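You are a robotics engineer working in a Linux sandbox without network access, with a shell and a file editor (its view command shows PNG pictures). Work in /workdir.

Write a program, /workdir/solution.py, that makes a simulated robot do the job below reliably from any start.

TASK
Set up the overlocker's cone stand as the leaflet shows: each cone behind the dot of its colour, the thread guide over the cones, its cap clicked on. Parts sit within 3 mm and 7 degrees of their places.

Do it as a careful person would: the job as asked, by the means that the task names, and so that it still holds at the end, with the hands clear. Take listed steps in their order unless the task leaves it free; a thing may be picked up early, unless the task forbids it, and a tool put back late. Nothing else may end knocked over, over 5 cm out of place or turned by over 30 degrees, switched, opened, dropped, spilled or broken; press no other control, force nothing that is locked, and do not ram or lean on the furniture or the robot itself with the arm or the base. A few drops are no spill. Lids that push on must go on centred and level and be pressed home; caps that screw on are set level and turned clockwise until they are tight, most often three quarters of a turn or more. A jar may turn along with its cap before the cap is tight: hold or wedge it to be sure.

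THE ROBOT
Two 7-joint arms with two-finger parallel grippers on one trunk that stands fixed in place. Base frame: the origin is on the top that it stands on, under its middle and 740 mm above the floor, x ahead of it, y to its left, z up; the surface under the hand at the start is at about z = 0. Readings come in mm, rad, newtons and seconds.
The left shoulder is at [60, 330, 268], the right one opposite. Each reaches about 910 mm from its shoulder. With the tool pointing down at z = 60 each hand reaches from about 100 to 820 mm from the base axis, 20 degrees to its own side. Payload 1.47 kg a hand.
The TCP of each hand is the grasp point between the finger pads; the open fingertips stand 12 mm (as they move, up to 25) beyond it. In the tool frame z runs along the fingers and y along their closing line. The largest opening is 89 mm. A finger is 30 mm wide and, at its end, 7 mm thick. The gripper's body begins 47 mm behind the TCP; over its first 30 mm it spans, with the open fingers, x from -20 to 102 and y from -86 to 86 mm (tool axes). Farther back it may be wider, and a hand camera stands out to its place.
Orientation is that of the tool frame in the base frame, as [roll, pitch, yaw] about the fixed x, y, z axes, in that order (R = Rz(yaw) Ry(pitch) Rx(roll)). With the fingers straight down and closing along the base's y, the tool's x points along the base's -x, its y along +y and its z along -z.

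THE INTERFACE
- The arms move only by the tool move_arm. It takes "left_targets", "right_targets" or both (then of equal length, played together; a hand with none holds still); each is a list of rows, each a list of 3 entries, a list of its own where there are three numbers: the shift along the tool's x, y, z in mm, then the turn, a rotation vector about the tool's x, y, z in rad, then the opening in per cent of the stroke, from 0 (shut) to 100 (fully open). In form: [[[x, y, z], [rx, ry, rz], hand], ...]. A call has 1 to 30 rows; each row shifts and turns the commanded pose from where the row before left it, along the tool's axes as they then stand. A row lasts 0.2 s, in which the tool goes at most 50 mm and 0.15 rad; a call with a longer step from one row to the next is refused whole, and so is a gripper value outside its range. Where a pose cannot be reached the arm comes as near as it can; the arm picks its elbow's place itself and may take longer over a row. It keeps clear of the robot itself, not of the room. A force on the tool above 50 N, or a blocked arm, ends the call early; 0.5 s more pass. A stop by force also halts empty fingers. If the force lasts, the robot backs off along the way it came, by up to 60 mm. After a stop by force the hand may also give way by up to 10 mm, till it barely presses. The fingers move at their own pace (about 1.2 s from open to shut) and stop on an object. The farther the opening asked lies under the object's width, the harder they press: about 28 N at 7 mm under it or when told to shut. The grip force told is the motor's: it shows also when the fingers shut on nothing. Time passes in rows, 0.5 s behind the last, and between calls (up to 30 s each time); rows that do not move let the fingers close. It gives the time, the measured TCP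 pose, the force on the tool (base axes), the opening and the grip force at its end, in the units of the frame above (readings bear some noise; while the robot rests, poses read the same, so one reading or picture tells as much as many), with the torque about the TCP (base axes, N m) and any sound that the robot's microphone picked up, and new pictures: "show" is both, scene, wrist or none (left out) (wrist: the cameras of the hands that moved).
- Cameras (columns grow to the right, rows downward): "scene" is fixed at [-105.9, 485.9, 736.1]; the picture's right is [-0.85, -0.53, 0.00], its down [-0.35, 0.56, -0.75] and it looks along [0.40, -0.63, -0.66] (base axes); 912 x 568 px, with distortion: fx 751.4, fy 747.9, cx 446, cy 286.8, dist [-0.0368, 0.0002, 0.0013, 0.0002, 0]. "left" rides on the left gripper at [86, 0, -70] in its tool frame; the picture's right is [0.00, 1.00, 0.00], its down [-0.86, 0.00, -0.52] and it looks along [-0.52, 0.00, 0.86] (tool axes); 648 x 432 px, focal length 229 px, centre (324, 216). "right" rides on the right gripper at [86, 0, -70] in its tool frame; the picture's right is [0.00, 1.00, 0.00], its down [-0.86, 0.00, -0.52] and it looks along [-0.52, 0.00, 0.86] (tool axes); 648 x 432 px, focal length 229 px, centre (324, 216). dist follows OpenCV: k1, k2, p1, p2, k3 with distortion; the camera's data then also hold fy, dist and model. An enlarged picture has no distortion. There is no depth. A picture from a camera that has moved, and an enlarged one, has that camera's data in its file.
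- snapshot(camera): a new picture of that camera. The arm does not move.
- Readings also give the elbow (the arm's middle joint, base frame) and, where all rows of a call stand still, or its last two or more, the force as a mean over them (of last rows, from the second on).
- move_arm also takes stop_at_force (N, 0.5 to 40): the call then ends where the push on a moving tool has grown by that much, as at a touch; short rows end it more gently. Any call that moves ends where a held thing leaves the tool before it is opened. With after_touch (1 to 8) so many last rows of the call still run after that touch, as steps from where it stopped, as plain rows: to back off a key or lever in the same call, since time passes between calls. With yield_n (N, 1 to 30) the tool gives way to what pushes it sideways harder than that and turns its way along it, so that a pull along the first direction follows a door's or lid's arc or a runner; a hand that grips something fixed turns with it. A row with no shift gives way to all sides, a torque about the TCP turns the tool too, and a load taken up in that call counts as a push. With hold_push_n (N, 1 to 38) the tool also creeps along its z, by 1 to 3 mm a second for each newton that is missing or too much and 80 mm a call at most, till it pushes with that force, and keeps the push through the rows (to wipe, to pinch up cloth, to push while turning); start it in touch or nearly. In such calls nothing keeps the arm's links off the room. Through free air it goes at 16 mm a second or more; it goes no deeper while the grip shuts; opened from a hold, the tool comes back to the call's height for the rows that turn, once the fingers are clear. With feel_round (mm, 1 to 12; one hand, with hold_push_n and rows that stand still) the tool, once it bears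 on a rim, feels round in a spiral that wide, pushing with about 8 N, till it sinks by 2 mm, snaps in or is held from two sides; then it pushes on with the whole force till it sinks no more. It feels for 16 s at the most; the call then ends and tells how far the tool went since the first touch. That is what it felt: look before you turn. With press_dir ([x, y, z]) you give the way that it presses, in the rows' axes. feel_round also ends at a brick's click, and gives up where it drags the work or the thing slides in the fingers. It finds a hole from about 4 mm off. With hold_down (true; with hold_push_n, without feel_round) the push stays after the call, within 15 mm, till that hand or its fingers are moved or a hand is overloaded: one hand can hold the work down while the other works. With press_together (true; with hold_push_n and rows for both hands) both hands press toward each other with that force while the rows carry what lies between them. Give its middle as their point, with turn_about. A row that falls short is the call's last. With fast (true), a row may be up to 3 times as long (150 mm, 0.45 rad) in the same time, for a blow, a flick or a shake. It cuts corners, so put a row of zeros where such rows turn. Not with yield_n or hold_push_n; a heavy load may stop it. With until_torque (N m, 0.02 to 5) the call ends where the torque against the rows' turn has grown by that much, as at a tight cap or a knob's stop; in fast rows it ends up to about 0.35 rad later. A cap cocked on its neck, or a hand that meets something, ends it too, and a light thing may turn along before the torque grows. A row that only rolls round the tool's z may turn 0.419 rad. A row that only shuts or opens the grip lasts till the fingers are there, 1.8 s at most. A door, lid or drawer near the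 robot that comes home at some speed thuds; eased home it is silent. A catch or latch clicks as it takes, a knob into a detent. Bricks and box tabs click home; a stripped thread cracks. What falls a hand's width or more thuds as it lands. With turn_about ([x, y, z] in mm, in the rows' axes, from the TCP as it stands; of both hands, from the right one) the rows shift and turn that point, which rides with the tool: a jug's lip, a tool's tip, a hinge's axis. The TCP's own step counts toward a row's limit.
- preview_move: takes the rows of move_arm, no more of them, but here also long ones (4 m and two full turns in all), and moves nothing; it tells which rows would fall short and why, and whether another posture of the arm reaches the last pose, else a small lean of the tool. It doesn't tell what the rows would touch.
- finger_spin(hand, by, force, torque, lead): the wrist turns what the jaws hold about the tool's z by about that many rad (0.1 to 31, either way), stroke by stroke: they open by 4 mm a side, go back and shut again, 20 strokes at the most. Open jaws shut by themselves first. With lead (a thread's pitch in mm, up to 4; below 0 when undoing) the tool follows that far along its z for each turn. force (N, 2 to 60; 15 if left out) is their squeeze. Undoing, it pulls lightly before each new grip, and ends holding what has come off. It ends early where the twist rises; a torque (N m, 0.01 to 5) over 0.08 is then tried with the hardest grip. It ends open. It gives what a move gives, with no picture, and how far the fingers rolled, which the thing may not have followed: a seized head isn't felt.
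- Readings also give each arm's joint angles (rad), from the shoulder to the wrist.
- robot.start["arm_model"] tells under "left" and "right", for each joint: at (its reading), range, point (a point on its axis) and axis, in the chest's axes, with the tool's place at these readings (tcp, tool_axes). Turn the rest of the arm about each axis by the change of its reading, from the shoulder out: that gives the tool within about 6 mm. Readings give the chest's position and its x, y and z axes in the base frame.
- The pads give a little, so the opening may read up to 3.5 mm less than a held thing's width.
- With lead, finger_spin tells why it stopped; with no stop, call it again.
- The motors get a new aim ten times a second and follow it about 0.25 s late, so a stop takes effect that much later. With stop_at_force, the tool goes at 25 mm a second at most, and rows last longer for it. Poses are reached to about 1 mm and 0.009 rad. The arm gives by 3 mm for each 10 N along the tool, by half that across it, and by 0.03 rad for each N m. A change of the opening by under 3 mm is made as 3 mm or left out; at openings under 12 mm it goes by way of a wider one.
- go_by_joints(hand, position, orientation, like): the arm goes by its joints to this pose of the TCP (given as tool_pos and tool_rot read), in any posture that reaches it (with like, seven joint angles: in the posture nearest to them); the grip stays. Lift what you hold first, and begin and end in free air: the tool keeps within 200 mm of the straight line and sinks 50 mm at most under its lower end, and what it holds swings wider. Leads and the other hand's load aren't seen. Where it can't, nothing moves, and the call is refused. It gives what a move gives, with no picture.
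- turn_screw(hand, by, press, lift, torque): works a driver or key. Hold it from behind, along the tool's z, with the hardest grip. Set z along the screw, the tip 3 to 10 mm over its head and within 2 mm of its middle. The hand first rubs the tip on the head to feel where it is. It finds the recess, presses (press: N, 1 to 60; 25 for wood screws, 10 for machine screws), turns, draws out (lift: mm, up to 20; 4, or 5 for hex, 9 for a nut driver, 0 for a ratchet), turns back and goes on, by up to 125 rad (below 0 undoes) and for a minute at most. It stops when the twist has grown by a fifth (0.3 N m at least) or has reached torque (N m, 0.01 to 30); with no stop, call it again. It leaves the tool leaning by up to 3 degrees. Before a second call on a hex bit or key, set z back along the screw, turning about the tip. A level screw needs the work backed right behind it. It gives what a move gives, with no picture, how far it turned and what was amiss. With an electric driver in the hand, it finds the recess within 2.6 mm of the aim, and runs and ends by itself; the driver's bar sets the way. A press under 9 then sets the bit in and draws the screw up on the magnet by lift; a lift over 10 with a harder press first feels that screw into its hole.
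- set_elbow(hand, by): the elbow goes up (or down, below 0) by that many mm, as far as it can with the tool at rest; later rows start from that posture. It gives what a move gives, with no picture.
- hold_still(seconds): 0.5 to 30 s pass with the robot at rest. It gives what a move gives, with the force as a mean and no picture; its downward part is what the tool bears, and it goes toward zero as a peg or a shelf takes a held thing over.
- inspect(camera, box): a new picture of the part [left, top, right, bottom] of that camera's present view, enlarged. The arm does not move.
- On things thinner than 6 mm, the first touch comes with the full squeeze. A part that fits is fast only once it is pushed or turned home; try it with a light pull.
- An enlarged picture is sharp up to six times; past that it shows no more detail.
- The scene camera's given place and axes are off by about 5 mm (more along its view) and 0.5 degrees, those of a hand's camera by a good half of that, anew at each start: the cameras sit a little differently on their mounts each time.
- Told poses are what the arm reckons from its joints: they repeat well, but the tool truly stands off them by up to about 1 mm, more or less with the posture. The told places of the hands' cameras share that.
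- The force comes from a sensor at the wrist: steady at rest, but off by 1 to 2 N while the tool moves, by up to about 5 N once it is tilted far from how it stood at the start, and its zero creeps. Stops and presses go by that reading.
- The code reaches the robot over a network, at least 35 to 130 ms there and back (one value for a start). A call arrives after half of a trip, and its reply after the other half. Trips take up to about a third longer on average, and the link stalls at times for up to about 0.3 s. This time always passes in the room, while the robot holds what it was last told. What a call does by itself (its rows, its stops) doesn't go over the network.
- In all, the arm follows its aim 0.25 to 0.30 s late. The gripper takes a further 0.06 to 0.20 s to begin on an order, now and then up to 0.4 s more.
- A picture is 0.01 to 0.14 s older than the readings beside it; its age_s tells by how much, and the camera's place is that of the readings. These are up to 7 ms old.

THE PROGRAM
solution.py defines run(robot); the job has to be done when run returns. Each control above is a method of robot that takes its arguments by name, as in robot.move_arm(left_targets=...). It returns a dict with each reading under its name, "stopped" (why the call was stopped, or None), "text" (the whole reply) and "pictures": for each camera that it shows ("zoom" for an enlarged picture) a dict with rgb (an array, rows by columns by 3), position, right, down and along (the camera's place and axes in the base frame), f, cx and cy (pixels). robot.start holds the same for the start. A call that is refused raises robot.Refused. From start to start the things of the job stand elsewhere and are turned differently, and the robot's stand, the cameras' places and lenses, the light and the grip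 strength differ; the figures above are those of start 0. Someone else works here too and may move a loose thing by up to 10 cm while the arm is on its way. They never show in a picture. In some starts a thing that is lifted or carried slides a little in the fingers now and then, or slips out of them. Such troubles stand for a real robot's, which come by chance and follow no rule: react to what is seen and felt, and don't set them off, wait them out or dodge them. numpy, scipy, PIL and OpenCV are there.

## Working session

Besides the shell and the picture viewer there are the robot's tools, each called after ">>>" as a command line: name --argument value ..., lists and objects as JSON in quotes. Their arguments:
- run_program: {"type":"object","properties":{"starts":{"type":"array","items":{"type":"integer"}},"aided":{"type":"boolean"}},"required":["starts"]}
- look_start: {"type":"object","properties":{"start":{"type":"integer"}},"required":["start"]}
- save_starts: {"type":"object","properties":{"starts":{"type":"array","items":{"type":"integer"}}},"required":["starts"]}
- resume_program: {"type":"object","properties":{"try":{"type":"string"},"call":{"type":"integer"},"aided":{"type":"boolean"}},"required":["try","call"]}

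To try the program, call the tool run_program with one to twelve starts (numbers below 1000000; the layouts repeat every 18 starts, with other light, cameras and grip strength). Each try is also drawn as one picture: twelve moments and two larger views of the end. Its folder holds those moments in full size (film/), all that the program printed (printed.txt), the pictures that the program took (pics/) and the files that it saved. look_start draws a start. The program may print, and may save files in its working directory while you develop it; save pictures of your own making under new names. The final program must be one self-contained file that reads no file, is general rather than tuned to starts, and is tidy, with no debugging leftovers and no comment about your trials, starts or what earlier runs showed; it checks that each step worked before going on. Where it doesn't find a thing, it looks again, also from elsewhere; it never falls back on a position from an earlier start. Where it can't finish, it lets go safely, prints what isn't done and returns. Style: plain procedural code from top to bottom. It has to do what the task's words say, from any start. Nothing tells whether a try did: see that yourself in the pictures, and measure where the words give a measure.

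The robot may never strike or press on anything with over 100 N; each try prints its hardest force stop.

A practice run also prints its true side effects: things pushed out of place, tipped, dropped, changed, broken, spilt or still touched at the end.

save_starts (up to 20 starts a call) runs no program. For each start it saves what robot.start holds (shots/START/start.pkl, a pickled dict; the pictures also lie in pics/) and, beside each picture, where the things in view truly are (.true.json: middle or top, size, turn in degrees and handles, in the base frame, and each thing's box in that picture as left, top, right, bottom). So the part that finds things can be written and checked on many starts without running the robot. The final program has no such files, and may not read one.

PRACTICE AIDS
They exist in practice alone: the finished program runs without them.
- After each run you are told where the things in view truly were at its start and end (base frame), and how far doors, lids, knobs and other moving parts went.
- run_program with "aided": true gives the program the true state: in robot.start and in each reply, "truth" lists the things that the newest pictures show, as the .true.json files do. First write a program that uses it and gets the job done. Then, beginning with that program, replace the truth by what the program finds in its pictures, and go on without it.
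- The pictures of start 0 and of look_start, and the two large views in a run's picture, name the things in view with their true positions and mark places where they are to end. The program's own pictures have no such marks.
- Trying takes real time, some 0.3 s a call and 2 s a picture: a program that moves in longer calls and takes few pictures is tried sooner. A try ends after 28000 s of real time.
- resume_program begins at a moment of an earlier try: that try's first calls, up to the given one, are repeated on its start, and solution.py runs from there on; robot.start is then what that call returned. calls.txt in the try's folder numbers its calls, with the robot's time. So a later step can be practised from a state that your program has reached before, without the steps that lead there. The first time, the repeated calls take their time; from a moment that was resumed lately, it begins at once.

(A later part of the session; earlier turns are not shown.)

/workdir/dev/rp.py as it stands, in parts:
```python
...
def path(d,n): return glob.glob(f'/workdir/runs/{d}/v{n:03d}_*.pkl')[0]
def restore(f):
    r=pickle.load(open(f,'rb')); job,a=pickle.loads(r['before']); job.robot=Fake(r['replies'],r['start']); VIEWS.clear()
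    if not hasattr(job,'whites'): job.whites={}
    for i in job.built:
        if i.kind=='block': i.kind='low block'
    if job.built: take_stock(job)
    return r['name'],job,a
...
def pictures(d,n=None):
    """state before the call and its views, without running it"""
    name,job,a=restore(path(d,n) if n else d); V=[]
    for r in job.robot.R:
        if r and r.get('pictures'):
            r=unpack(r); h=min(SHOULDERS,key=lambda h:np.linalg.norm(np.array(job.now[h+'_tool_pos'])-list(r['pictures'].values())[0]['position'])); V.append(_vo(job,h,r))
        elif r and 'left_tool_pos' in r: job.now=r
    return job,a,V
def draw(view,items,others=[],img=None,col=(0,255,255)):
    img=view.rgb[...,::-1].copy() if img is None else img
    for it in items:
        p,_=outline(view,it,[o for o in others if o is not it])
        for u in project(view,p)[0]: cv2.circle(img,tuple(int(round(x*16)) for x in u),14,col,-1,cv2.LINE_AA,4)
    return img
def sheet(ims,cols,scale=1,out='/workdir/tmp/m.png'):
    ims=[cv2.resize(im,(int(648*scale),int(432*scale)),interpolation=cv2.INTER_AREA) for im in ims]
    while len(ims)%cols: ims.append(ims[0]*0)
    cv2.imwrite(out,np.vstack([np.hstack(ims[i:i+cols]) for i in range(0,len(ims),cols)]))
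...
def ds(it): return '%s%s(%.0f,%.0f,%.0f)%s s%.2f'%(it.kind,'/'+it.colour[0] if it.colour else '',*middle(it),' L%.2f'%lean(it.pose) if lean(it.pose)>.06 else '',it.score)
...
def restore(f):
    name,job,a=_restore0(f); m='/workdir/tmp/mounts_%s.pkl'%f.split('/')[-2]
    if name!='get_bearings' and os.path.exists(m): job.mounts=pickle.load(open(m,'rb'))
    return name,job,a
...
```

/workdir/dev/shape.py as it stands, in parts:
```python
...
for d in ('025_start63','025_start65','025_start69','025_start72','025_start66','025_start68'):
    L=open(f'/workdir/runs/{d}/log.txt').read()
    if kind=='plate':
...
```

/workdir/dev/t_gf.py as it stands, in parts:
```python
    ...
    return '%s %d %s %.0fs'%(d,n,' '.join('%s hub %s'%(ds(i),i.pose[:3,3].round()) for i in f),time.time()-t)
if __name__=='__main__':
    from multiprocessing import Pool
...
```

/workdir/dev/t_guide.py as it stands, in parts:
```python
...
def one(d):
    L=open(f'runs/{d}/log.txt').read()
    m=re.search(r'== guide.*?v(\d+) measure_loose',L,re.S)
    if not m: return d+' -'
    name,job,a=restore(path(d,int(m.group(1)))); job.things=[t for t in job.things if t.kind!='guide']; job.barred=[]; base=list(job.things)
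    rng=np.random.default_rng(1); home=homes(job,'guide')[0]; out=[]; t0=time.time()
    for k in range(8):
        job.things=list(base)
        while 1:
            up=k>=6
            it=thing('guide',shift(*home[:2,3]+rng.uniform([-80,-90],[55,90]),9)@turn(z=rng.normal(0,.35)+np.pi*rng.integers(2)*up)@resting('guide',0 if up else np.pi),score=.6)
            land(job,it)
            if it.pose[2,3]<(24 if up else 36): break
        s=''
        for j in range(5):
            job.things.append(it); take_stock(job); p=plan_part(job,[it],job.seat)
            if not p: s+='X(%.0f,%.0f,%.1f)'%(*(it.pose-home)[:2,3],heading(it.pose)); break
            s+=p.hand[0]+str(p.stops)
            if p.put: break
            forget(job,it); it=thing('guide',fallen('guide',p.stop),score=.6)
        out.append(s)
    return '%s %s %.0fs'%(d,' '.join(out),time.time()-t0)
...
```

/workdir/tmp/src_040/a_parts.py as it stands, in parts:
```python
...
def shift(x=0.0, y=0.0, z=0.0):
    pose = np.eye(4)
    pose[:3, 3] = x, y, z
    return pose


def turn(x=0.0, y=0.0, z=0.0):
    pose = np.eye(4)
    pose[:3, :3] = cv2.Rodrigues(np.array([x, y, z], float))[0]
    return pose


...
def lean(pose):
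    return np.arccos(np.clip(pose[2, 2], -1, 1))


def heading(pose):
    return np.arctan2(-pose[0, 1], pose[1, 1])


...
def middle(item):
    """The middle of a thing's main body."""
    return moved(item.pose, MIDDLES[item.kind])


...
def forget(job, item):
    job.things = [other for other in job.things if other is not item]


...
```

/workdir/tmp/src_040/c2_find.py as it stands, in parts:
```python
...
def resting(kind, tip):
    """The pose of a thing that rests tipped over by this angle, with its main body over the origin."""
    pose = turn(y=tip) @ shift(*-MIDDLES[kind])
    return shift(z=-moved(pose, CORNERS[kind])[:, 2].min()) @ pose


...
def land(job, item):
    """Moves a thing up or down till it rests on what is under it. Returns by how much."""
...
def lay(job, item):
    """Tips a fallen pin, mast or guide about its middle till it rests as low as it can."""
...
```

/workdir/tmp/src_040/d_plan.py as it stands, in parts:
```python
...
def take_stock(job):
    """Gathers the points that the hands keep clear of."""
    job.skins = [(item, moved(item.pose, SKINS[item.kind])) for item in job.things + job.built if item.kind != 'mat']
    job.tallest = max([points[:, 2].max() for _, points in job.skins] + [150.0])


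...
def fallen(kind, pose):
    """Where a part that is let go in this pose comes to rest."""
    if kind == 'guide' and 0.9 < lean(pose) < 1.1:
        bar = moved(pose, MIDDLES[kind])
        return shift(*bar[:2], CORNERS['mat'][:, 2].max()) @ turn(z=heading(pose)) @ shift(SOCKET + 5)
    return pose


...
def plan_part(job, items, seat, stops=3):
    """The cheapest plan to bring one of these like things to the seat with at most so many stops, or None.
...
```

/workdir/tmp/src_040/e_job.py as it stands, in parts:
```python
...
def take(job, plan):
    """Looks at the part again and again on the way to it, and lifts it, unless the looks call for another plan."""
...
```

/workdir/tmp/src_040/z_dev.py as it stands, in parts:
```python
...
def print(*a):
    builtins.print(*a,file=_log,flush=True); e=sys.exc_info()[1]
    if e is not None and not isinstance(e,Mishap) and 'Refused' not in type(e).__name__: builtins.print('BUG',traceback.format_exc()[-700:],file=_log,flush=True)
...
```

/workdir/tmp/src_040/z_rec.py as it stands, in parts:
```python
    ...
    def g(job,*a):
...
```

```bash
cd /workdir && cat dev/t_plan.py; cat dev/rp.py; for s in 6 11 16; do echo "=== $s"; sed -n '/== guide/,$p' runs/041_start$s/log.txt | grep -v '^   #' | grep -v 'look_again.*\] $' | cut -c1-170 | head -24; done
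```

```text
exec(open('/workdir/dev/rp.py').read())
def show(plan): return ' '.join(map(str,(ds(plan.item),plan.hand,'cost %.0f'%plan.cost,'flip',plan.take.flipped,'put' if plan.put else 'stop %s L%.1f'%(plan.stop[:3,3],lean(plan.stop)),'toollean %.2f pitch %.2f'%(np.pi-lean(plan.take.tool),np.arctan2(-plan.grip[0,2],-plan.grip[2,2]))))) if plan else 'NONE'
for arg in sys.argv[1:]:
  d,ns=arg.split(':')
  for n in map(int,ns.split(',')):
    job,a,V,out=replay(d,n); items=like_things(job); t=time.time(); job.barred=[]
    print(d,n,[ds(i) for i in items]); items=[i for i in items if lean(i.pose)>.1 or i.pose[2,3]>25] or items
    p=plan_part(job,items,job.seat); print('  ',show(p),'%.1f'%(time.time()-t))
    if not p and items and items[0].kind=='felt':
        forget(job,items[0]); take_stock(job); q=(plan_shove if lean(items[0].pose)>1.2 else plan_drag)(job,items[0]); print('   drag',q and (q.hand,q.way,q.cost)); job.things.append(items[0]); take_stock(job)
    while not p:
        q=plan_clearing(job,items); print('   clear',show(q),'%.1f'%(time.time()-t))
        if not q: break
        q.item.pose=q.stop; take_stock(job); p=plan_part(job,items,job.seat); print('  ',show(p))
"""replay harness: job,args,views=replay('runs/021_start48',29)"""
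import pickle,glob,os,sys,time,numpy as np,cv2
from types import SimpleNamespace as NS
np.set_printoptions(precision=1,suppress=True,linewidth=200)
for _f in 'a_parts b_motion c1_fit c2_find c3_look d_plan e_job'.split(): exec(compile(open(f'/workdir/src/{_f}.py').read(),_f,'exec'),globals())
class Ref(Exception): pass
def unpack(r):
    if r and r.get('pictures'): r=dict(r,pictures={k:dict(p,rgb=cv2.imdecode(p['rgb'],1)) for k,p in r['pictures'].items()})
    return r
class Fake:
    Refused=Ref
    def __init__(s,R,start): s.R=list(R); s.start=unpack(start)
    def __getattr__(s,name):
        def f(**k):
            r=s.R.pop(0)
            if r is None: raise Ref()
            return unpack(r)
        return f
VIEWS=[]; _vo=view_of
def view_of(*a): v=_vo(*a); VIEWS.append(v); return v
def path(d,n): return glob.glob(f'/workdir/runs/{d}/v{n:03d}_*.pkl')[0]
def restore(f):
    r=pickle.load(open(f,'rb')); job,a=pickle.loads(r['before']); job.robot=Fake(r['replies'],r['start']); VIEWS.clear()
    if not hasattr(job,'whites'): job.whites={}
    for i in job.built:
        if i.kind=='block': i.kind='low block'
    if job.built: take_stock(job)
    return r['name'],job,a
def replay(d,n=None):
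    name,job,a=restore(path(d,n) if n else d); out=globals()[name](job,*a); return job,a,list(VIEWS),out
def pictures(d,n=None):
    """state before the call and its views, without running it"""
    name,job,a=restore(path(d,n) if n else d); V=[]
    for r in job.robot.R:
        if r and r.get('pictures'):
            r=unpack(r); h=min(SHOULDERS,key=lambda h:np.linalg.norm(np.array(job.now[h+'_tool_pos'])-list(r['pictures'].values())[0]['position'])); V.append(_vo(job,h,r))
        elif r and 'left_tool_pos' in r: job.now=r
    return job,a,V
def draw(view,items,others=[],img=None,col=(0,255,255)):
    img=view.rgb[...,::-1].copy() if img is None else img
    for it in items:
        p,_=outline(view,it,[o for o in others if o is not it])
        for u in project(view,p)[0]: cv2.circle(img,tuple(int(round(x*16)) for x in u),14,col,-1,cv2.LINE_AA,4)
    return img
def sheet(ims,cols,scale=1,out='/workdir/tmp/m.png'):
    ims=[cv2.resize(im,(int(648*scale),int(432*scale)),interpolation=cv2.INTER_AREA) for im in ims]
    while len(ims)%cols: ims.append(ims[0]*0)
    cv2.imwrite(out,np.vstack([np.hstack(ims[i:i+cols]) for i in range(0,len(ims),cols)]))
def label(im,s): cv2.putText(im,s,(5,26),0,0.9,(255,0,255),2); return im
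def ds(it): return '%s%s(%.0f,%.0f,%.0f)%s s%.2f'%(it.kind,'/'+it.colour[0] if it.colour else '',*middle(it),' L%.2f'%lean(it.pose) if lean(it.pose)>.06 else '',it.score)
def rv(T): return (Rotation.from_matrix(T[:3,:3]).as_rotvec()*100).round(1)
_restore0=restore
def restore(f):
    name,job,a=_restore0(f); m='/workdir/tmp/mounts_%s.pkl'%f.split('/')[-2]
    if name!='get_bearings' and os.path.exists(m): job.mounts=pickle.load(open(m,'rb'))
    return name,job,a
_restore1=restore
def restore(f):
    name,job,a=_restore1(f)
    if name!='get_bearings' and not getattr(job,'wall',None): job.wall=job.plate.pose[0,3]+481; job.mat.pose=job.plate.pose@shift(75,0,0); job.mat.pose[2,3]=0
    return name,job,a
_restore2=restore
def restore(f):
    name,job,a=_restore2(f)
    if name=='get_bearings': job.wall=np.inf
    return name,job,a
_restore3=restore
def restore(f):
    name,job,a=_restore3(f); m='/workdir/tmp/clutter_%s.pkl'%f.split('/')[-2]
    if name!='get_bearings' and os.path.exists(m): job.clutter=pickle.load(open(m,'rb'))
    return name,job,a
=== 6
== guide 0 real 320 cpu 66
 take guide(387,-1,26) s0.64 left cost 13 flip False put toollean 0.01 pitch 0.00 
  v017 measure_loose [0s] guide(387,-0,26) s0.78 d [0.4 0.2 0.2] r [-0.5 -0.4 -0.5] True
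INJECTED DROP ('guide', 0) way [433.9  17.2 352.4]
guide 1: it slipped out of the fingers
  v018 look_around [16s] +guide(422,9,27) L0.29 s0.57
  v019 survey [16s] +guide(423,7,26) s0.38
 take guide(423,7,26) s0.38 left cost 22 flip False put toollean 0.01 pitch -0.00 
   side: fitted up True wrong False LIE
  v021 measure_loose [1s] guide(424,6,26) L3.05 s0.67 d [ 0.6 -0.1  8.7] r [306.7   0.7  -4. ] True
 DRAG guide(424,6,26) L3.05 s0.67
   side: fitted up False wrong True LIE
  v022 measure_loose [0s] guide(424,8,25) L3.05 s0.65 d [-0.3 -1.8 -1.2] r [-1.   2.7  0.2] True
   side: fitted up True wrong False LIE
  v023 measure_loose [8s] guide(457,21,19) L3.08 s0.61 d [-2.8 16.8  9.7] r [  4.3  -2.5 -28.9] True
 dragged True
 DRAG guide(457,21,19) L3.08 s0.61
   side: fitted up False wrong True LIE
  v024 measure_loose [1s] guide(457,21,24) L2.89 s0.66 d [-0.6 -0.4  5.8] r [  2.5 -20.5  -1.4] True
   side: fitted up True wrong False LIE
  v025 measure_loose [6s] guide(456,21,15) L3.12 s0.74 d [-31.2 -46.9   2.3] r [ 0.4 26.5 -1.1] True
 dragged True
 DRAG guide(456,21,15) L3.12 s0.74
   side: fitted up False wrong True LIE
=== 11
== guide 0 real 343 cpu 73
 take guide(386,99,26) s0.67 left cost 13 flip False put toollean 0.01 pitch 0.00 
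  v017 measure_loose [0s] guide(387,99,26) s0.77 d [ 1.   0.  -0.1] r [ 0.  -0.2 -0.1] True
INJECTED DROP ('guide', 0) way [434.1  88.  352.6]
guide 1: it slipped out of the fingers
  v018 look_around [20s] +guide(428,94,25) L0.08 s0.56
 take guide(428,94,25) L0.08 s0.56 left cost 6 flip False put toollean 0.08 pitch -0.00 
   side: fitted up True wrong False LIE
  v020 measure_loose [1s] guide(428,94,26) L3.12 s0.66 d [0.1 0.3 9.6] r [306.6  -1.2  -2.6] True
 DRAG guide(428,94,26) L3.12 s0.66
   side: fitted up False wrong True LIE
  v021 measure_loose [1s] guide(429,94,26) L3.09 s0.67 d [ 0.5  0.1 -3.8] r [-0.2  7.1 -0.5] True
   side: fitted up False wrong True LIE
  v022 measure_loose [2s] guide(464,105,15) L3.13 s0.63 d [-10.7  17.3  13.1] r [-1.3 -5.2 -8.1] True
 dragged True
 DRAG guide(464,105,15) L3.13 s0.63
   side: fitted up False wrong True LIE
  v023 measure_loose [0s] guide(463,103,14) L3.08 s0.69 d [-0.3  1.7  4.2] r [ 1.6 -6.3  0.5] True
   side: fitted up True wrong True LIE
  v024 measure_loose [1s] guide(463,104,16) L3.11 s0.76 d [-7.4 51.1 -6.8] r [-2.7  9.2 -5. ] True
 dragged True
 DRAG guide(463,104,16) L3.11 s0.76
   side: fitted up False wrong True 
  v025 measure_loose [1s] guide(464,98,15) s0.69 d [-0.1  6.2 11.9] r [-313.4   -0.    -2.3] True
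=== 16
== guide 0 real 329 cpu 77
 take guide(386,-50,26) s0.68 right cost 13 flip False put toollean 0.01 pitch 0.00 
  v017 measure_loose [0s] guide(388,-50,26) s0.73 d [ 2.4 -0.6 -0.2] r [-0.1  0.2 -0. ] True
guide 1: it slipped out of the fingers
  v018 look_around [27s] +cone/y(408,208,60) s0.64 +guide(396,-50,26) s0.42
 take guide(396,-50,26) s0.42 right cost 11 flip False put toollean 0.01 pitch 0.00 
  v019 look_again [4s] +guide(274,-44,248) s0.33
   side: fitted up True wrong False LIE
  v020 measure_loose [1s] guide(400,-51,26) L3.13 s0.65 d [ 3.3 -1.3 10.6] r [-314.1   -0.4    0.4] True
  v021 survey [1s] +guide(396,-51,27) s0.48
 take guide(396,-51,27) s0.48 left cost 6 flip False put toollean 0.01 pitch 0.00 
   side: fitted up True wrong False LIE
  v023 measure_loose [0s] guide(398,-50,29) L3.07 s0.67 d [ 2.2 -0.1  8.9] r [-313.7    1.4    9.1] True
 DRAG guide(398,-50,29) L3.07 s0.67
   side: fitted up False wrong True LIE
  v024 measure_loose [1s] guide(398,-49,28) L3.06 s0.64 d [-1.4 -0.9 -6.7] r [ 1.2 15.   0.1] True
   side: fitted up False wrong True LIE
  v025 measure_loose [2s] guide(359,-49,15) L3.06 s0.56 d [14.5 -0.9 14.7] r [-1.7 -0.6 -1.3] True
 dragged True
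 DRAG guide(359,-49,15) L3.06 s0.56
   side: fitted up False wrong True LIE
  v026 measure_loose [2s] guide(360,-51,15) L3.07 s0.58 d [1.  1.9 0.1] r [ 0.2 -0.2  0.1] True
   side: fitted up True wrong False LIE
  v027 measure_loose [6s] guide(353,-37,18) L3.13 s0.62 d [25.8 29.5  2.5] r [-1.  -8.5 -2.7] True
```

```bash
cd /workdir && export OMP_NUM_THREADS=1 OPENBLAS_NUM_THREADS=1; cat > dev/t_flip.py <<'E'
exec(open('/workdir/dev/rp.py').read())
import re
def show(plan): return ' '.join(map(str,(plan.hand[0],'c%.0f'%plan.cost,'F' if plan.take.flipped else '','put' if plan.put else 'stop %s L%.1f'%(plan.stop[:2,3].round(),lean(plan.stop)),'tl %.2f'%(np.pi-lean(plan.take.tool))))) if plan else 'NONE'
def guide_state(d):
    t=open(f'/workdir/runs/{d}/log.txt').read(); n=int(re.search(r'v(\d+) look_again',t[t.index('== guide'):]).group(1))
    return restore(path(d,n))[1]
if __name__=='__main__':
  rng=np.random.default_rng(1); up=len(sys.argv)>2
  for d in ['040_start186','040_start187','040_start191','039_start196','039_start180']:
    for k in range(int(sys.argv[1])):
        job=guide_state(d); g=[i for i in job.things if i.kind=='guide'][0]; forget(job,g); job.barred=[]
        home=middle(g)
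        g.pose=shift(*(home[:2]+rng.normal([10,0],[30,40])),0)@turn(z=rng.normal(0,.4))@resting('guide',0 if up else np.pi)
        land(job,g); lay(job,g); g.score=.7; job.things.append(g); take_stock(job); t=time.time(); out=[ds(g),'y%.1f'%heading(g.pose)]
        for step in range(4):
            p=plan_part(job,[g],job.seat); out.append('| '+show(p))
            if not p or p.put: break
            g.pose=fallen('guide',p.stop); take_stock(job)
        print(d[-3:],*out,'%.0fs'%(time.time()-t),flush=True)
E
timeout 500 python3 dev/t_flip.py 5
```

```text
186 guide(408,33,28) L2.96 s0.70 y0.2 | r c156  stop [ 297. -289.] L3.1 tl 0.40 | l c101  stop [389. 349.] L1.0 tl 1.02 | l c2  put tl 0.00 14s
186 guide(358,36,40) L2.92 s0.70 y0.1 | r c159  stop [ 402. -262.] L3.1 tl 0.22 | r c103  stop [ 332. -421.] L1.0 tl 1.02 | r c8  put tl 0.00 16s
186 guide(381,23,39) L2.79 s0.70 y0.1 | NONE 0s
186 guide(406,1,21) L3.07 s0.70 y0.2 | r c153  stop [ 297. -289.] L3.1 tl 0.07 | l c101  stop [389. 349.] L1.0 tl 1.02 | l c2  put tl 0.00 13s
186 guide(375,-6,32) L2.70 s0.70 y-0.2 | r c170  stop [ 297. -289.] L3.1 tl 0.44 | l c101  stop [389. 349.] L1.0 tl 1.02 | l c2  put tl 0.00 14s
187 guide(415,-198,14) L3.05 s0.70 y-0.1 | r c146  stop [382.  29.] L3.1 tl 0.39 | l c123  stop [388. 148.] L1.0 tl 1.02 | r c11  put tl 0.00 3s
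187 guide(374,-210,33) L2.70 s0.70 y0.0 | r c164  stop [382.  29.] L3.1 tl 0.44 | l c123  stop [388. 148.] L1.0 tl 1.02 | r c11  put tl 0.00 2s
187 guide(389,-147,14) L3.05 s0.70 y0.4 | r c155  stop [401. 129.] L3.1 tl 0.09 | l c101  stop [388. 148.] L1.0 tl 1.02 | r c11  put tl 0.00 4s
187 guide(316,-275,76) L2.86 s0.70 y-0.0 | r c156  stop [ 331. -496.] L3.1 tl 0.28 | r c96  stop [ 277. -547.] L1.0 tl 1.02 | r c2  put tl 0.00 2s
187 guide(385,-191,26) L3.01 s0.70 y0.1 | NONE 0s
191 guide(460,55,14) L3.05 s0.70 y-0.2 | l c148  stop [ 400. -196.] L3.1 tl 0.09 | r c101  stop [ 331. -322.] L1.0 tl 1.02 | r c9  put tl 0.00 1s
191 guide(458,125,14) L3.05 s0.70 y0.3 | l c147  stop [ 382. -128.] L3.1 tl 0.09 | l c97  stop [388. 448.] L1.0 tl 1.02 | l c2  put tl 0.00 2s
191 guide(381,33,24) L3.03 s0.70 y0.1 | NONE 0s
191 guide(400,50,28) L2.96 s0.70 y-0.3 | l c151  stop [ 382. -128.] L3.1 tl 0.18 | l c97  stop [388. 448.] L1.0 tl 1.02 | l c2  put tl 0.00 2s
191 guide(394,61,21) L3.07 s0.70 y-0.0 | l c148  stop [ 382. -128.] L3.1 tl 0.07 | l c97  stop [388. 448.] L1.0 tl 1.02 | l c2  put tl 0.00 2s
196 guide(400,-50,21) L3.08 s0.70 y-0.2 | l c152  stop [401. 245.] L3.1 tl 0.07 | l c102  stop [388. 297.] L1.0 tl 1.02 | l c8  put tl 0.00 11s
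196 guide(415,-16,30) L2.93 s0.70 y0.1 | r c151  stop [401. 278.] L3.1 tl 0.39 | l c102  stop [388. 297.] L1.0 tl 1.02 | l c8  put tl 0.00 3s
196 guide(373,-22,14) L3.05 s0.70 y-0.2 | l c153  stop [401. 278.] L3.1 tl 0.09 | l c102  stop [388. 297.] L1.0 tl 1.02 | l c8  put tl 0.00 2s
196 guide(424,-94,14) L3.05 s0.70 y0.4 | l c155  stop [401. 278.] L3.1 tl 0.09 | l c102  stop [388. 297.] L1.0 tl 1.02 | l c8  put tl 0.00 10s
196 guide(397,-101,23) L3.05 s0.70 y-0.1 | l c152  stop [401. 278.] L3.1 tl 0.09 | l c102  stop [388. 297.] L1.0 tl 1.02 | l c8  put tl 0.00 2s
180 guide(349,-190,14) L3.05 s0.70 y-0.4 | r c151  stop [351. 126.] L3.1 tl 0.09 | l c106  stop [338. 146.] L1.0 tl 1.02 | r c5  put tl 0.00 4s
180 guide(314,-193,38) L2.75 s0.70 y-0.1 | r c160  stop [351.  94.] L3.1 tl 0.39 | l c106  stop [338. 146.] L1.0 tl 1.02 | r c5  put tl 0.00 2s
180 guide(354,-171,14) L3.05 s0.70 y-0.7 | r c160  stop [351. 126.] L3.1 tl 0.09 | l c106  stop [338. 146.] L1.0 tl 1.02 | r c5  put tl 0.00 4s
180 guide(355,-152,31) L2.90 s0.70 y-0.1 | r c163  stop [351. 126.] L3.1 tl 0.37 | l c106  stop [338. 146.] L1.0 tl 1.02 | r c5  put tl 0.00 5s
180 guide(323,-171,35) L2.75 s0.70 y0.2 | r c160  stop [351.  94.] L3.1 tl 0.40 | l c106  stop [338. 146.] L1.0 tl 1.02 | r c5  put tl 0.00 2s
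```

```bash
cd /workdir && for d in runs/025_start68 runs/036_start173 runs/036_start178 runs/039_start184 runs/040_start189 runs/041_start16; do echo "-- $d"; grep -B3 -A8 "guide .: it slipped out" $d/log.txt | grep -v " J " | cut -c1-170; done; echo; for d in runs/03[4569]_* runs/040_*; do grep -B1 "cone .: it slipped out" $d/log.txt | cut -c1-110; done; head -5 runs/040_start187/calls.txt
```

```text
-- runs/025_start68
   #631 909s r m [439.1 -99.6  76.5] F [ 0.2 -0.6 -1. ] w 21.8 28.2 [12]   
   #633 911s r m [ 438.9 -100.3  351.4] F [-0.1 -0.5 -1.2] w 21.8 28.1    
guide 1: it slipped out of the fingers
   #635 914s r m [335.7 -94.8 355.6] F [ 0.2 -0.2 -0.6] w 28.1 0.1    
   #636 916s r m [335.7 -94.7 355.6] F [ 0.1 -0.4 -0.5] w 88.8 0.0    
  v105 look_around [3s] +guide(358,-91,15) s0.60
-- runs/036_start173
   #639 871s l m [437.3 100.8  47.9] F [0.4 0.4 0.9] w 22.0 28.0    
   #641 875s l m [437.2 100.7  76.7] F [ 0.1  0.7 -0.1] w 22.0 27.8 [12]   
   #643 876s l m [437.1 101.  242. ] F [0.2 0.4 0.5] w 0.0 22.4   stopped in row 5 (left hand): the held thing left the tool; the commanded pose is now the  
guide 1: it slipped out of the fingers
   #644 878s l m [437.2 100.6 242.1] F [0.4 0.6 0.2] w 28.0 0.1    
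   #646 879s l m [436.6 100.8 347.8] F [ 0.1  0.6 -0.1] w 28.0 0.1    
   #647 881s l m [436.9 100.8 348.3] F [0.1 0.3 0.4] w 88.4 0.1    
  v116 look_around [16s] +guide(486,99,9) L0.49 s0.65
 take guide(486,99,9) L0.49 s0.65 left cost 24 flip False put toollean 0.49 pitch 0.00 
-- runs/036_start178
   #578 782s r m [437.3 -50.9  76.2] F [-0.6  0.1 -0.9] w 22.1 26.4 [12]   
   #580 784s r m [436.8 -51.1 350. ] F [-0.4 -0.1 -1.4] w 22.1 26.5    
guide 1: it slipped out of the fingers
   #582 787s r m [322.5 -48.2 352.8] F [-0.6  0.1 -0.3] w 27.9 0.0    
   #583 789s r m [322.5 -48.2 352.7] F [-0.6  0.  -0.2] w 88.7 0.1    
  v108 look_around [19s] +guide(407,-38,35) L0.18 s0.51
 take guide(407,-38,35) L0.18 s0.51 right cost 6 flip False put toollean 0.18 pitch 0.00 
-- runs/039_start184
   #643 921s r m [ 438.5 -201.    47.8] F [-0.7  0.2  1.3] w 28.1 0.0 [6]   
   #644 922s r m [ 438.5 -201.    48. ] F [-0.5  0.3  1.5] w 22.1 27.4    
   #646 925s r m [ 438.7 -200.9   72.5] F [-0.6  0.3  1.2] w 0.0 12.4 [12]  stopped in row 6 (right hand): the held thing left the tool; the commanded pose is now the 
guide 1: it slipped out of the fingers
   #647 927s r m [ 438.5 -200.8   72.5] F [-0.4  0.3  1.1] w 28.1 0.1    
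   #649 929s r m [ 437.8 -201.3  347.9] F [-0.4  0.3  1. ] w 28.1 0.0    
   #650 931s r m [ 438.1 -201.2  348.3] F [-0.4  0.1  1.4] w 88.3 0.1    
  v119 look_around [1s] +guide(388,-201,26) s0.51
 take guide(388,-201,26) s0.51 right cost 14 flip False put toollean 0.01 pitch 0.00 
-- runs/040_start189
   #599 814s r m [ 439.3 -200.9   47.1] F [ 0.1 -0.2 -1.5] w 43.9 0.1 [6]   
   #600 815s r m [ 439.2 -200.9   46.8] F [-0.2 -0.1 -1.3] w 22.1 27.9    
   #602 819s r m [ 439.5 -200.7   75.4] F [-0.4 -0.2 -1.8] w 0.0 12.8 [12]  stopped in row 6 (right hand): the held thing left the tool; the commanded pose is now the 
guide 1: it slipped out of the fingers
   #603 820s r m [ 439.5 -200.4   75.4] F [-0.4 -0.2 -1.8] w 28.1 0.0    
   #605 822s r m [ 438.5 -200.9  347.4] F [-1.   0.1 -2.1] w 28.1 0.1    
   #606 824s r m [ 438.8 -200.8  347.8] F [-0.3 -0.3 -1.5] w 88.8 0.1    
  v115 look_around [1s] +guide(391,-201,26) s0.43
 take guide(391,-201,26) s0.43 right cost 10 flip False put toollean 0.01 pitch 0.00 
-- runs/041_start16
   #117 177s r m [438.7 -50.3  46.9] F [0.3 0.  0.1] w 22.1 28.1    
   #119 181s r m [439.6 -50.8  75.9] F [ 0.1  0.4 -0.3] w 21.6 1.2 [12]   
   #121 182s r m [439.4 -50.9  85.2] F [ 0.2  0.3 -0.2] w 0.0 22.0   stopped in row 1 (right hand): the held thing left the tool; the commanded pose is now the 
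guide 1: it slipped out of the fingers
   #122 183s r m [439.4 -50.9  85.2] F [ 0.1 -0.1  0.2] w 28.1 0.1    
   #124 185s r m [439.2 -51.  347.9] F [-0.1 -0.2 -0.2] w 28.1 0.1    
   #125 187s r m [438.8 -50.4 348.4] F [ 0.1 -0.2 -0.1] w 88.4 0.0    
  v018 look_around [27s] +cone/y(408,208,60) s0.64 +guide(396,-50,26) s0.42
 take guide(396,-50,26) s0.42 right cost 11 flip False put toollean 0.01 pitch 0.00 

   #419 611s r m [321.9 194.5 299.9] F [-0.3  0.2 -0.1] w 0.0 1.5   stopped in row 5 (right hand): the held th
cone 1: it slipped out of the fingers
   #603 854s r m [322.7 144.3 327.7] F [-0.3 -0.2  0.2] w 20.4 1.3   stopped in row 5 (right hand): the held t
cone 3: it slipped out of the fingers
   #533 754s l m [433.2 345.9 288.4] F [0.4 0.7 0.7] w 16.0 1.7   stopped in row 5 (left hand): the held thing
cone 4: it slipped out of the fingers
   #428 633s l m [401.4 215.7 325.9] F [-0.1 -0.1 -0.3] w 26.8 0.7   stopped in row 5 (left hand): the held th
cone 2: it slipped out of the fingers
--
   #481 699s l m [321.3 195.8 323.7] F [ 0.2  0.1 -0.5] w 35.2 0.2   stopped in row 5 (left hand): the held th
cone 3: it slipped out of the fingers
   #607 903s l m [309.1 289.4 328. ] F [ 0.6 -1.   0.7] w 31.5 1.3   stopped in row 5 (left hand): the held th
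cone 3: it slipped out of the fingers
   #452 676s r m [ 294.1 -427.3  309.3] F [-0.6  0.3  0.2] w 9.6 1.2   stopped in row 5 (right hand): the held
cone 1: it slipped out of the fingers
1 3.2 s go_by_joints
2 5.0 s go_by_joints
3 7.3 s go_by_joints
4 9.7 s go_by_joints
5 10.5 s move_arm
```

```bash
cd /workdir && cat > dev/slides.py <<'E'
import re,glob,collections
out=collections.defaultdict(list); n=collections.Counter()
for f in sorted(glob.glob('/workdir/runs/0[34]*/log.txt')):
    kind=None; first=False
    for l in open(f):
        m=re.match(r' take ([a-z ]+)',l)
        if m: kind=m.group(1); first='put' in l and 'pitch 0.00' in l.replace('-0.00','0.00')
        if 'INJECTED' in l: first=False
        if 'slipped out' in l and first: out[kind].append((f.split('/')[3][:12],'OUT')); first=False
        m=re.search(r'measure_grip \[\d+s\] d \[([^\]]+)\]',l)
        if m and first:
            z=float(m.group(1).split()[2]); n[kind]+=1; first=False
            if abs(z)>3.5: out[kind].append((f.split('/')[3][:12],z))
for k in n: print(k,n[k],' '.join('%s:%s'%(a[:3]+'/'+a[9:],b) for a,b in out[k]))
E
python3 dev/slides.py
```

```text
pin 312 031/139:-7.3 033/151:5.5 033/151:6.1 035/166:OUT 036/177:-6.5 036/178:-12.0 038/173:4.5 040/193:-11.6
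felt 299 030/108:-3.6 030/111:-7.3 030/120:-4.0 030/120:-4.0 031/132:-6.2 033/153:-3.6 033/155:-4.5 033/156:OUT 034/159:-5.8 034/160:OUT 034/161:OUT 034/161:OUT 034/161:OUT 034/163:-4.5 034/164:-4.7 034/164:OUT 034/165:-7.7 034/165:OUT 035/166:-3.6 035/167:-3.7 036/173:-5.6 036/177:-3.9 036/177:OUT 036/181:OUT 036/181:-6.0 036/181:OUT 036/181:OUT 038/14:OUT 038/178:-4.7 039/182:OUT 039/182:-7.2 039/182:OUT 039/182:-9.5 039/184:OUT 039/185:OUT 039/185:OUT 039/190:-7.2 039/194:OUT 039/194:-3.8 040/186:OUT 040/188:-3.7 040/189:-4.0 040/189:-8.6 040/192:-6.7 040/197:-3.9
holder 268 030/108:-7.2 030/109:-4.1 030/111:-5.3 030/111:-5.3 032/144:-3.6 032/145:OUT 032/145:-4.9 032/146:-3.7 033/152:-4.1 034/161:-7.2 034/165:-6.3 035/166:-4.4 035/167:-9.2 035/168:-3.7 036/172:-4.3 036/177:-6.2 036/178:-9.5 036/181:OUT 036/181:-7.4 038/9:-4.2 039/194:-5.6 040/192:-5.8 040/192:-5.8
cone 248 030/111:-10.2 030/120:-4.1 030/120:-4.0 030/120:-3.7 033/152:OUT 033/155:-8.4 034/159:-6.0 034/160:OUT 034/160:-4.5 034/162:-7.7 034/163:-6.4 034/164:-4.5 034/165:-9.3 035/166:-4.4 035/166:OUT 035/166:-3.9 035/166:-4.6 035/167:-7.3 035/168:-12.1 035/171:-5.5 036/172:-8.2 036/173:OUT 036/177:OUT 036/177:OUT 036/178:-10.8 036/178:-14.7 038/13:-6.3 038/13:-5.3 038/178:-7.8 038/9:-5.0 039/182:-7.5 039/182:OUT 039/182:-6.9 039/184:-16.7 039/184:-4.0 039/185:-8.1 039/190:-5.8 039/194:-5.6 040/189:-7.5 040/189:-17.0 040/192:OUT
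thick mast 77 036/178:-13.2 037/2:-5.1 038/178:-7.8
thin mast 71 
guide 61 036/173:OUT 036/174:-4.1 036/175:-4.0 036/177:-4.2 036/178:OUT 038/13:-4.0 039/184:OUT 039/194:-4.2 040/189:OUT 041/16:OUT
cap 62 039/185:-5.6
```

```bash
cd /workdir && export OMP_NUM_THREADS=1 OPENBLAS_NUM_THREADS=1; cat > tmp/v1.py <<'E'
exec(open('/workdir/dev/rp.py').read())
import re
ims=[]
for d in ['040_start187','040_start191']:
    t=open(f'/workdir/runs/{d}/log.txt').read(); t2=t[t.index('== guide'):]
    n=int(re.search(r'v(\d+) measure_loose',t2).group(1))
    job,a,V=pictures(d,n); rests=[i for i in job.built if i.kind=='rests']
    ims.append(draw(V[0],rests))
    n=int(re.search(r'v(\d+) look_again',t[t.index('== cap'):]).group(1))
    job,a,V=pictures(d,n); ims.append(draw(V[0],rests))
    n=int(re.search(r'v(\d+) measure_grip',t2).group(1))
    job,a,V=pictures(d,n); ims.append(draw(V[0],rests))
sheet(ims,3,0.9)
E
python3 tmp/v1.py
```

```text
(no output)
```

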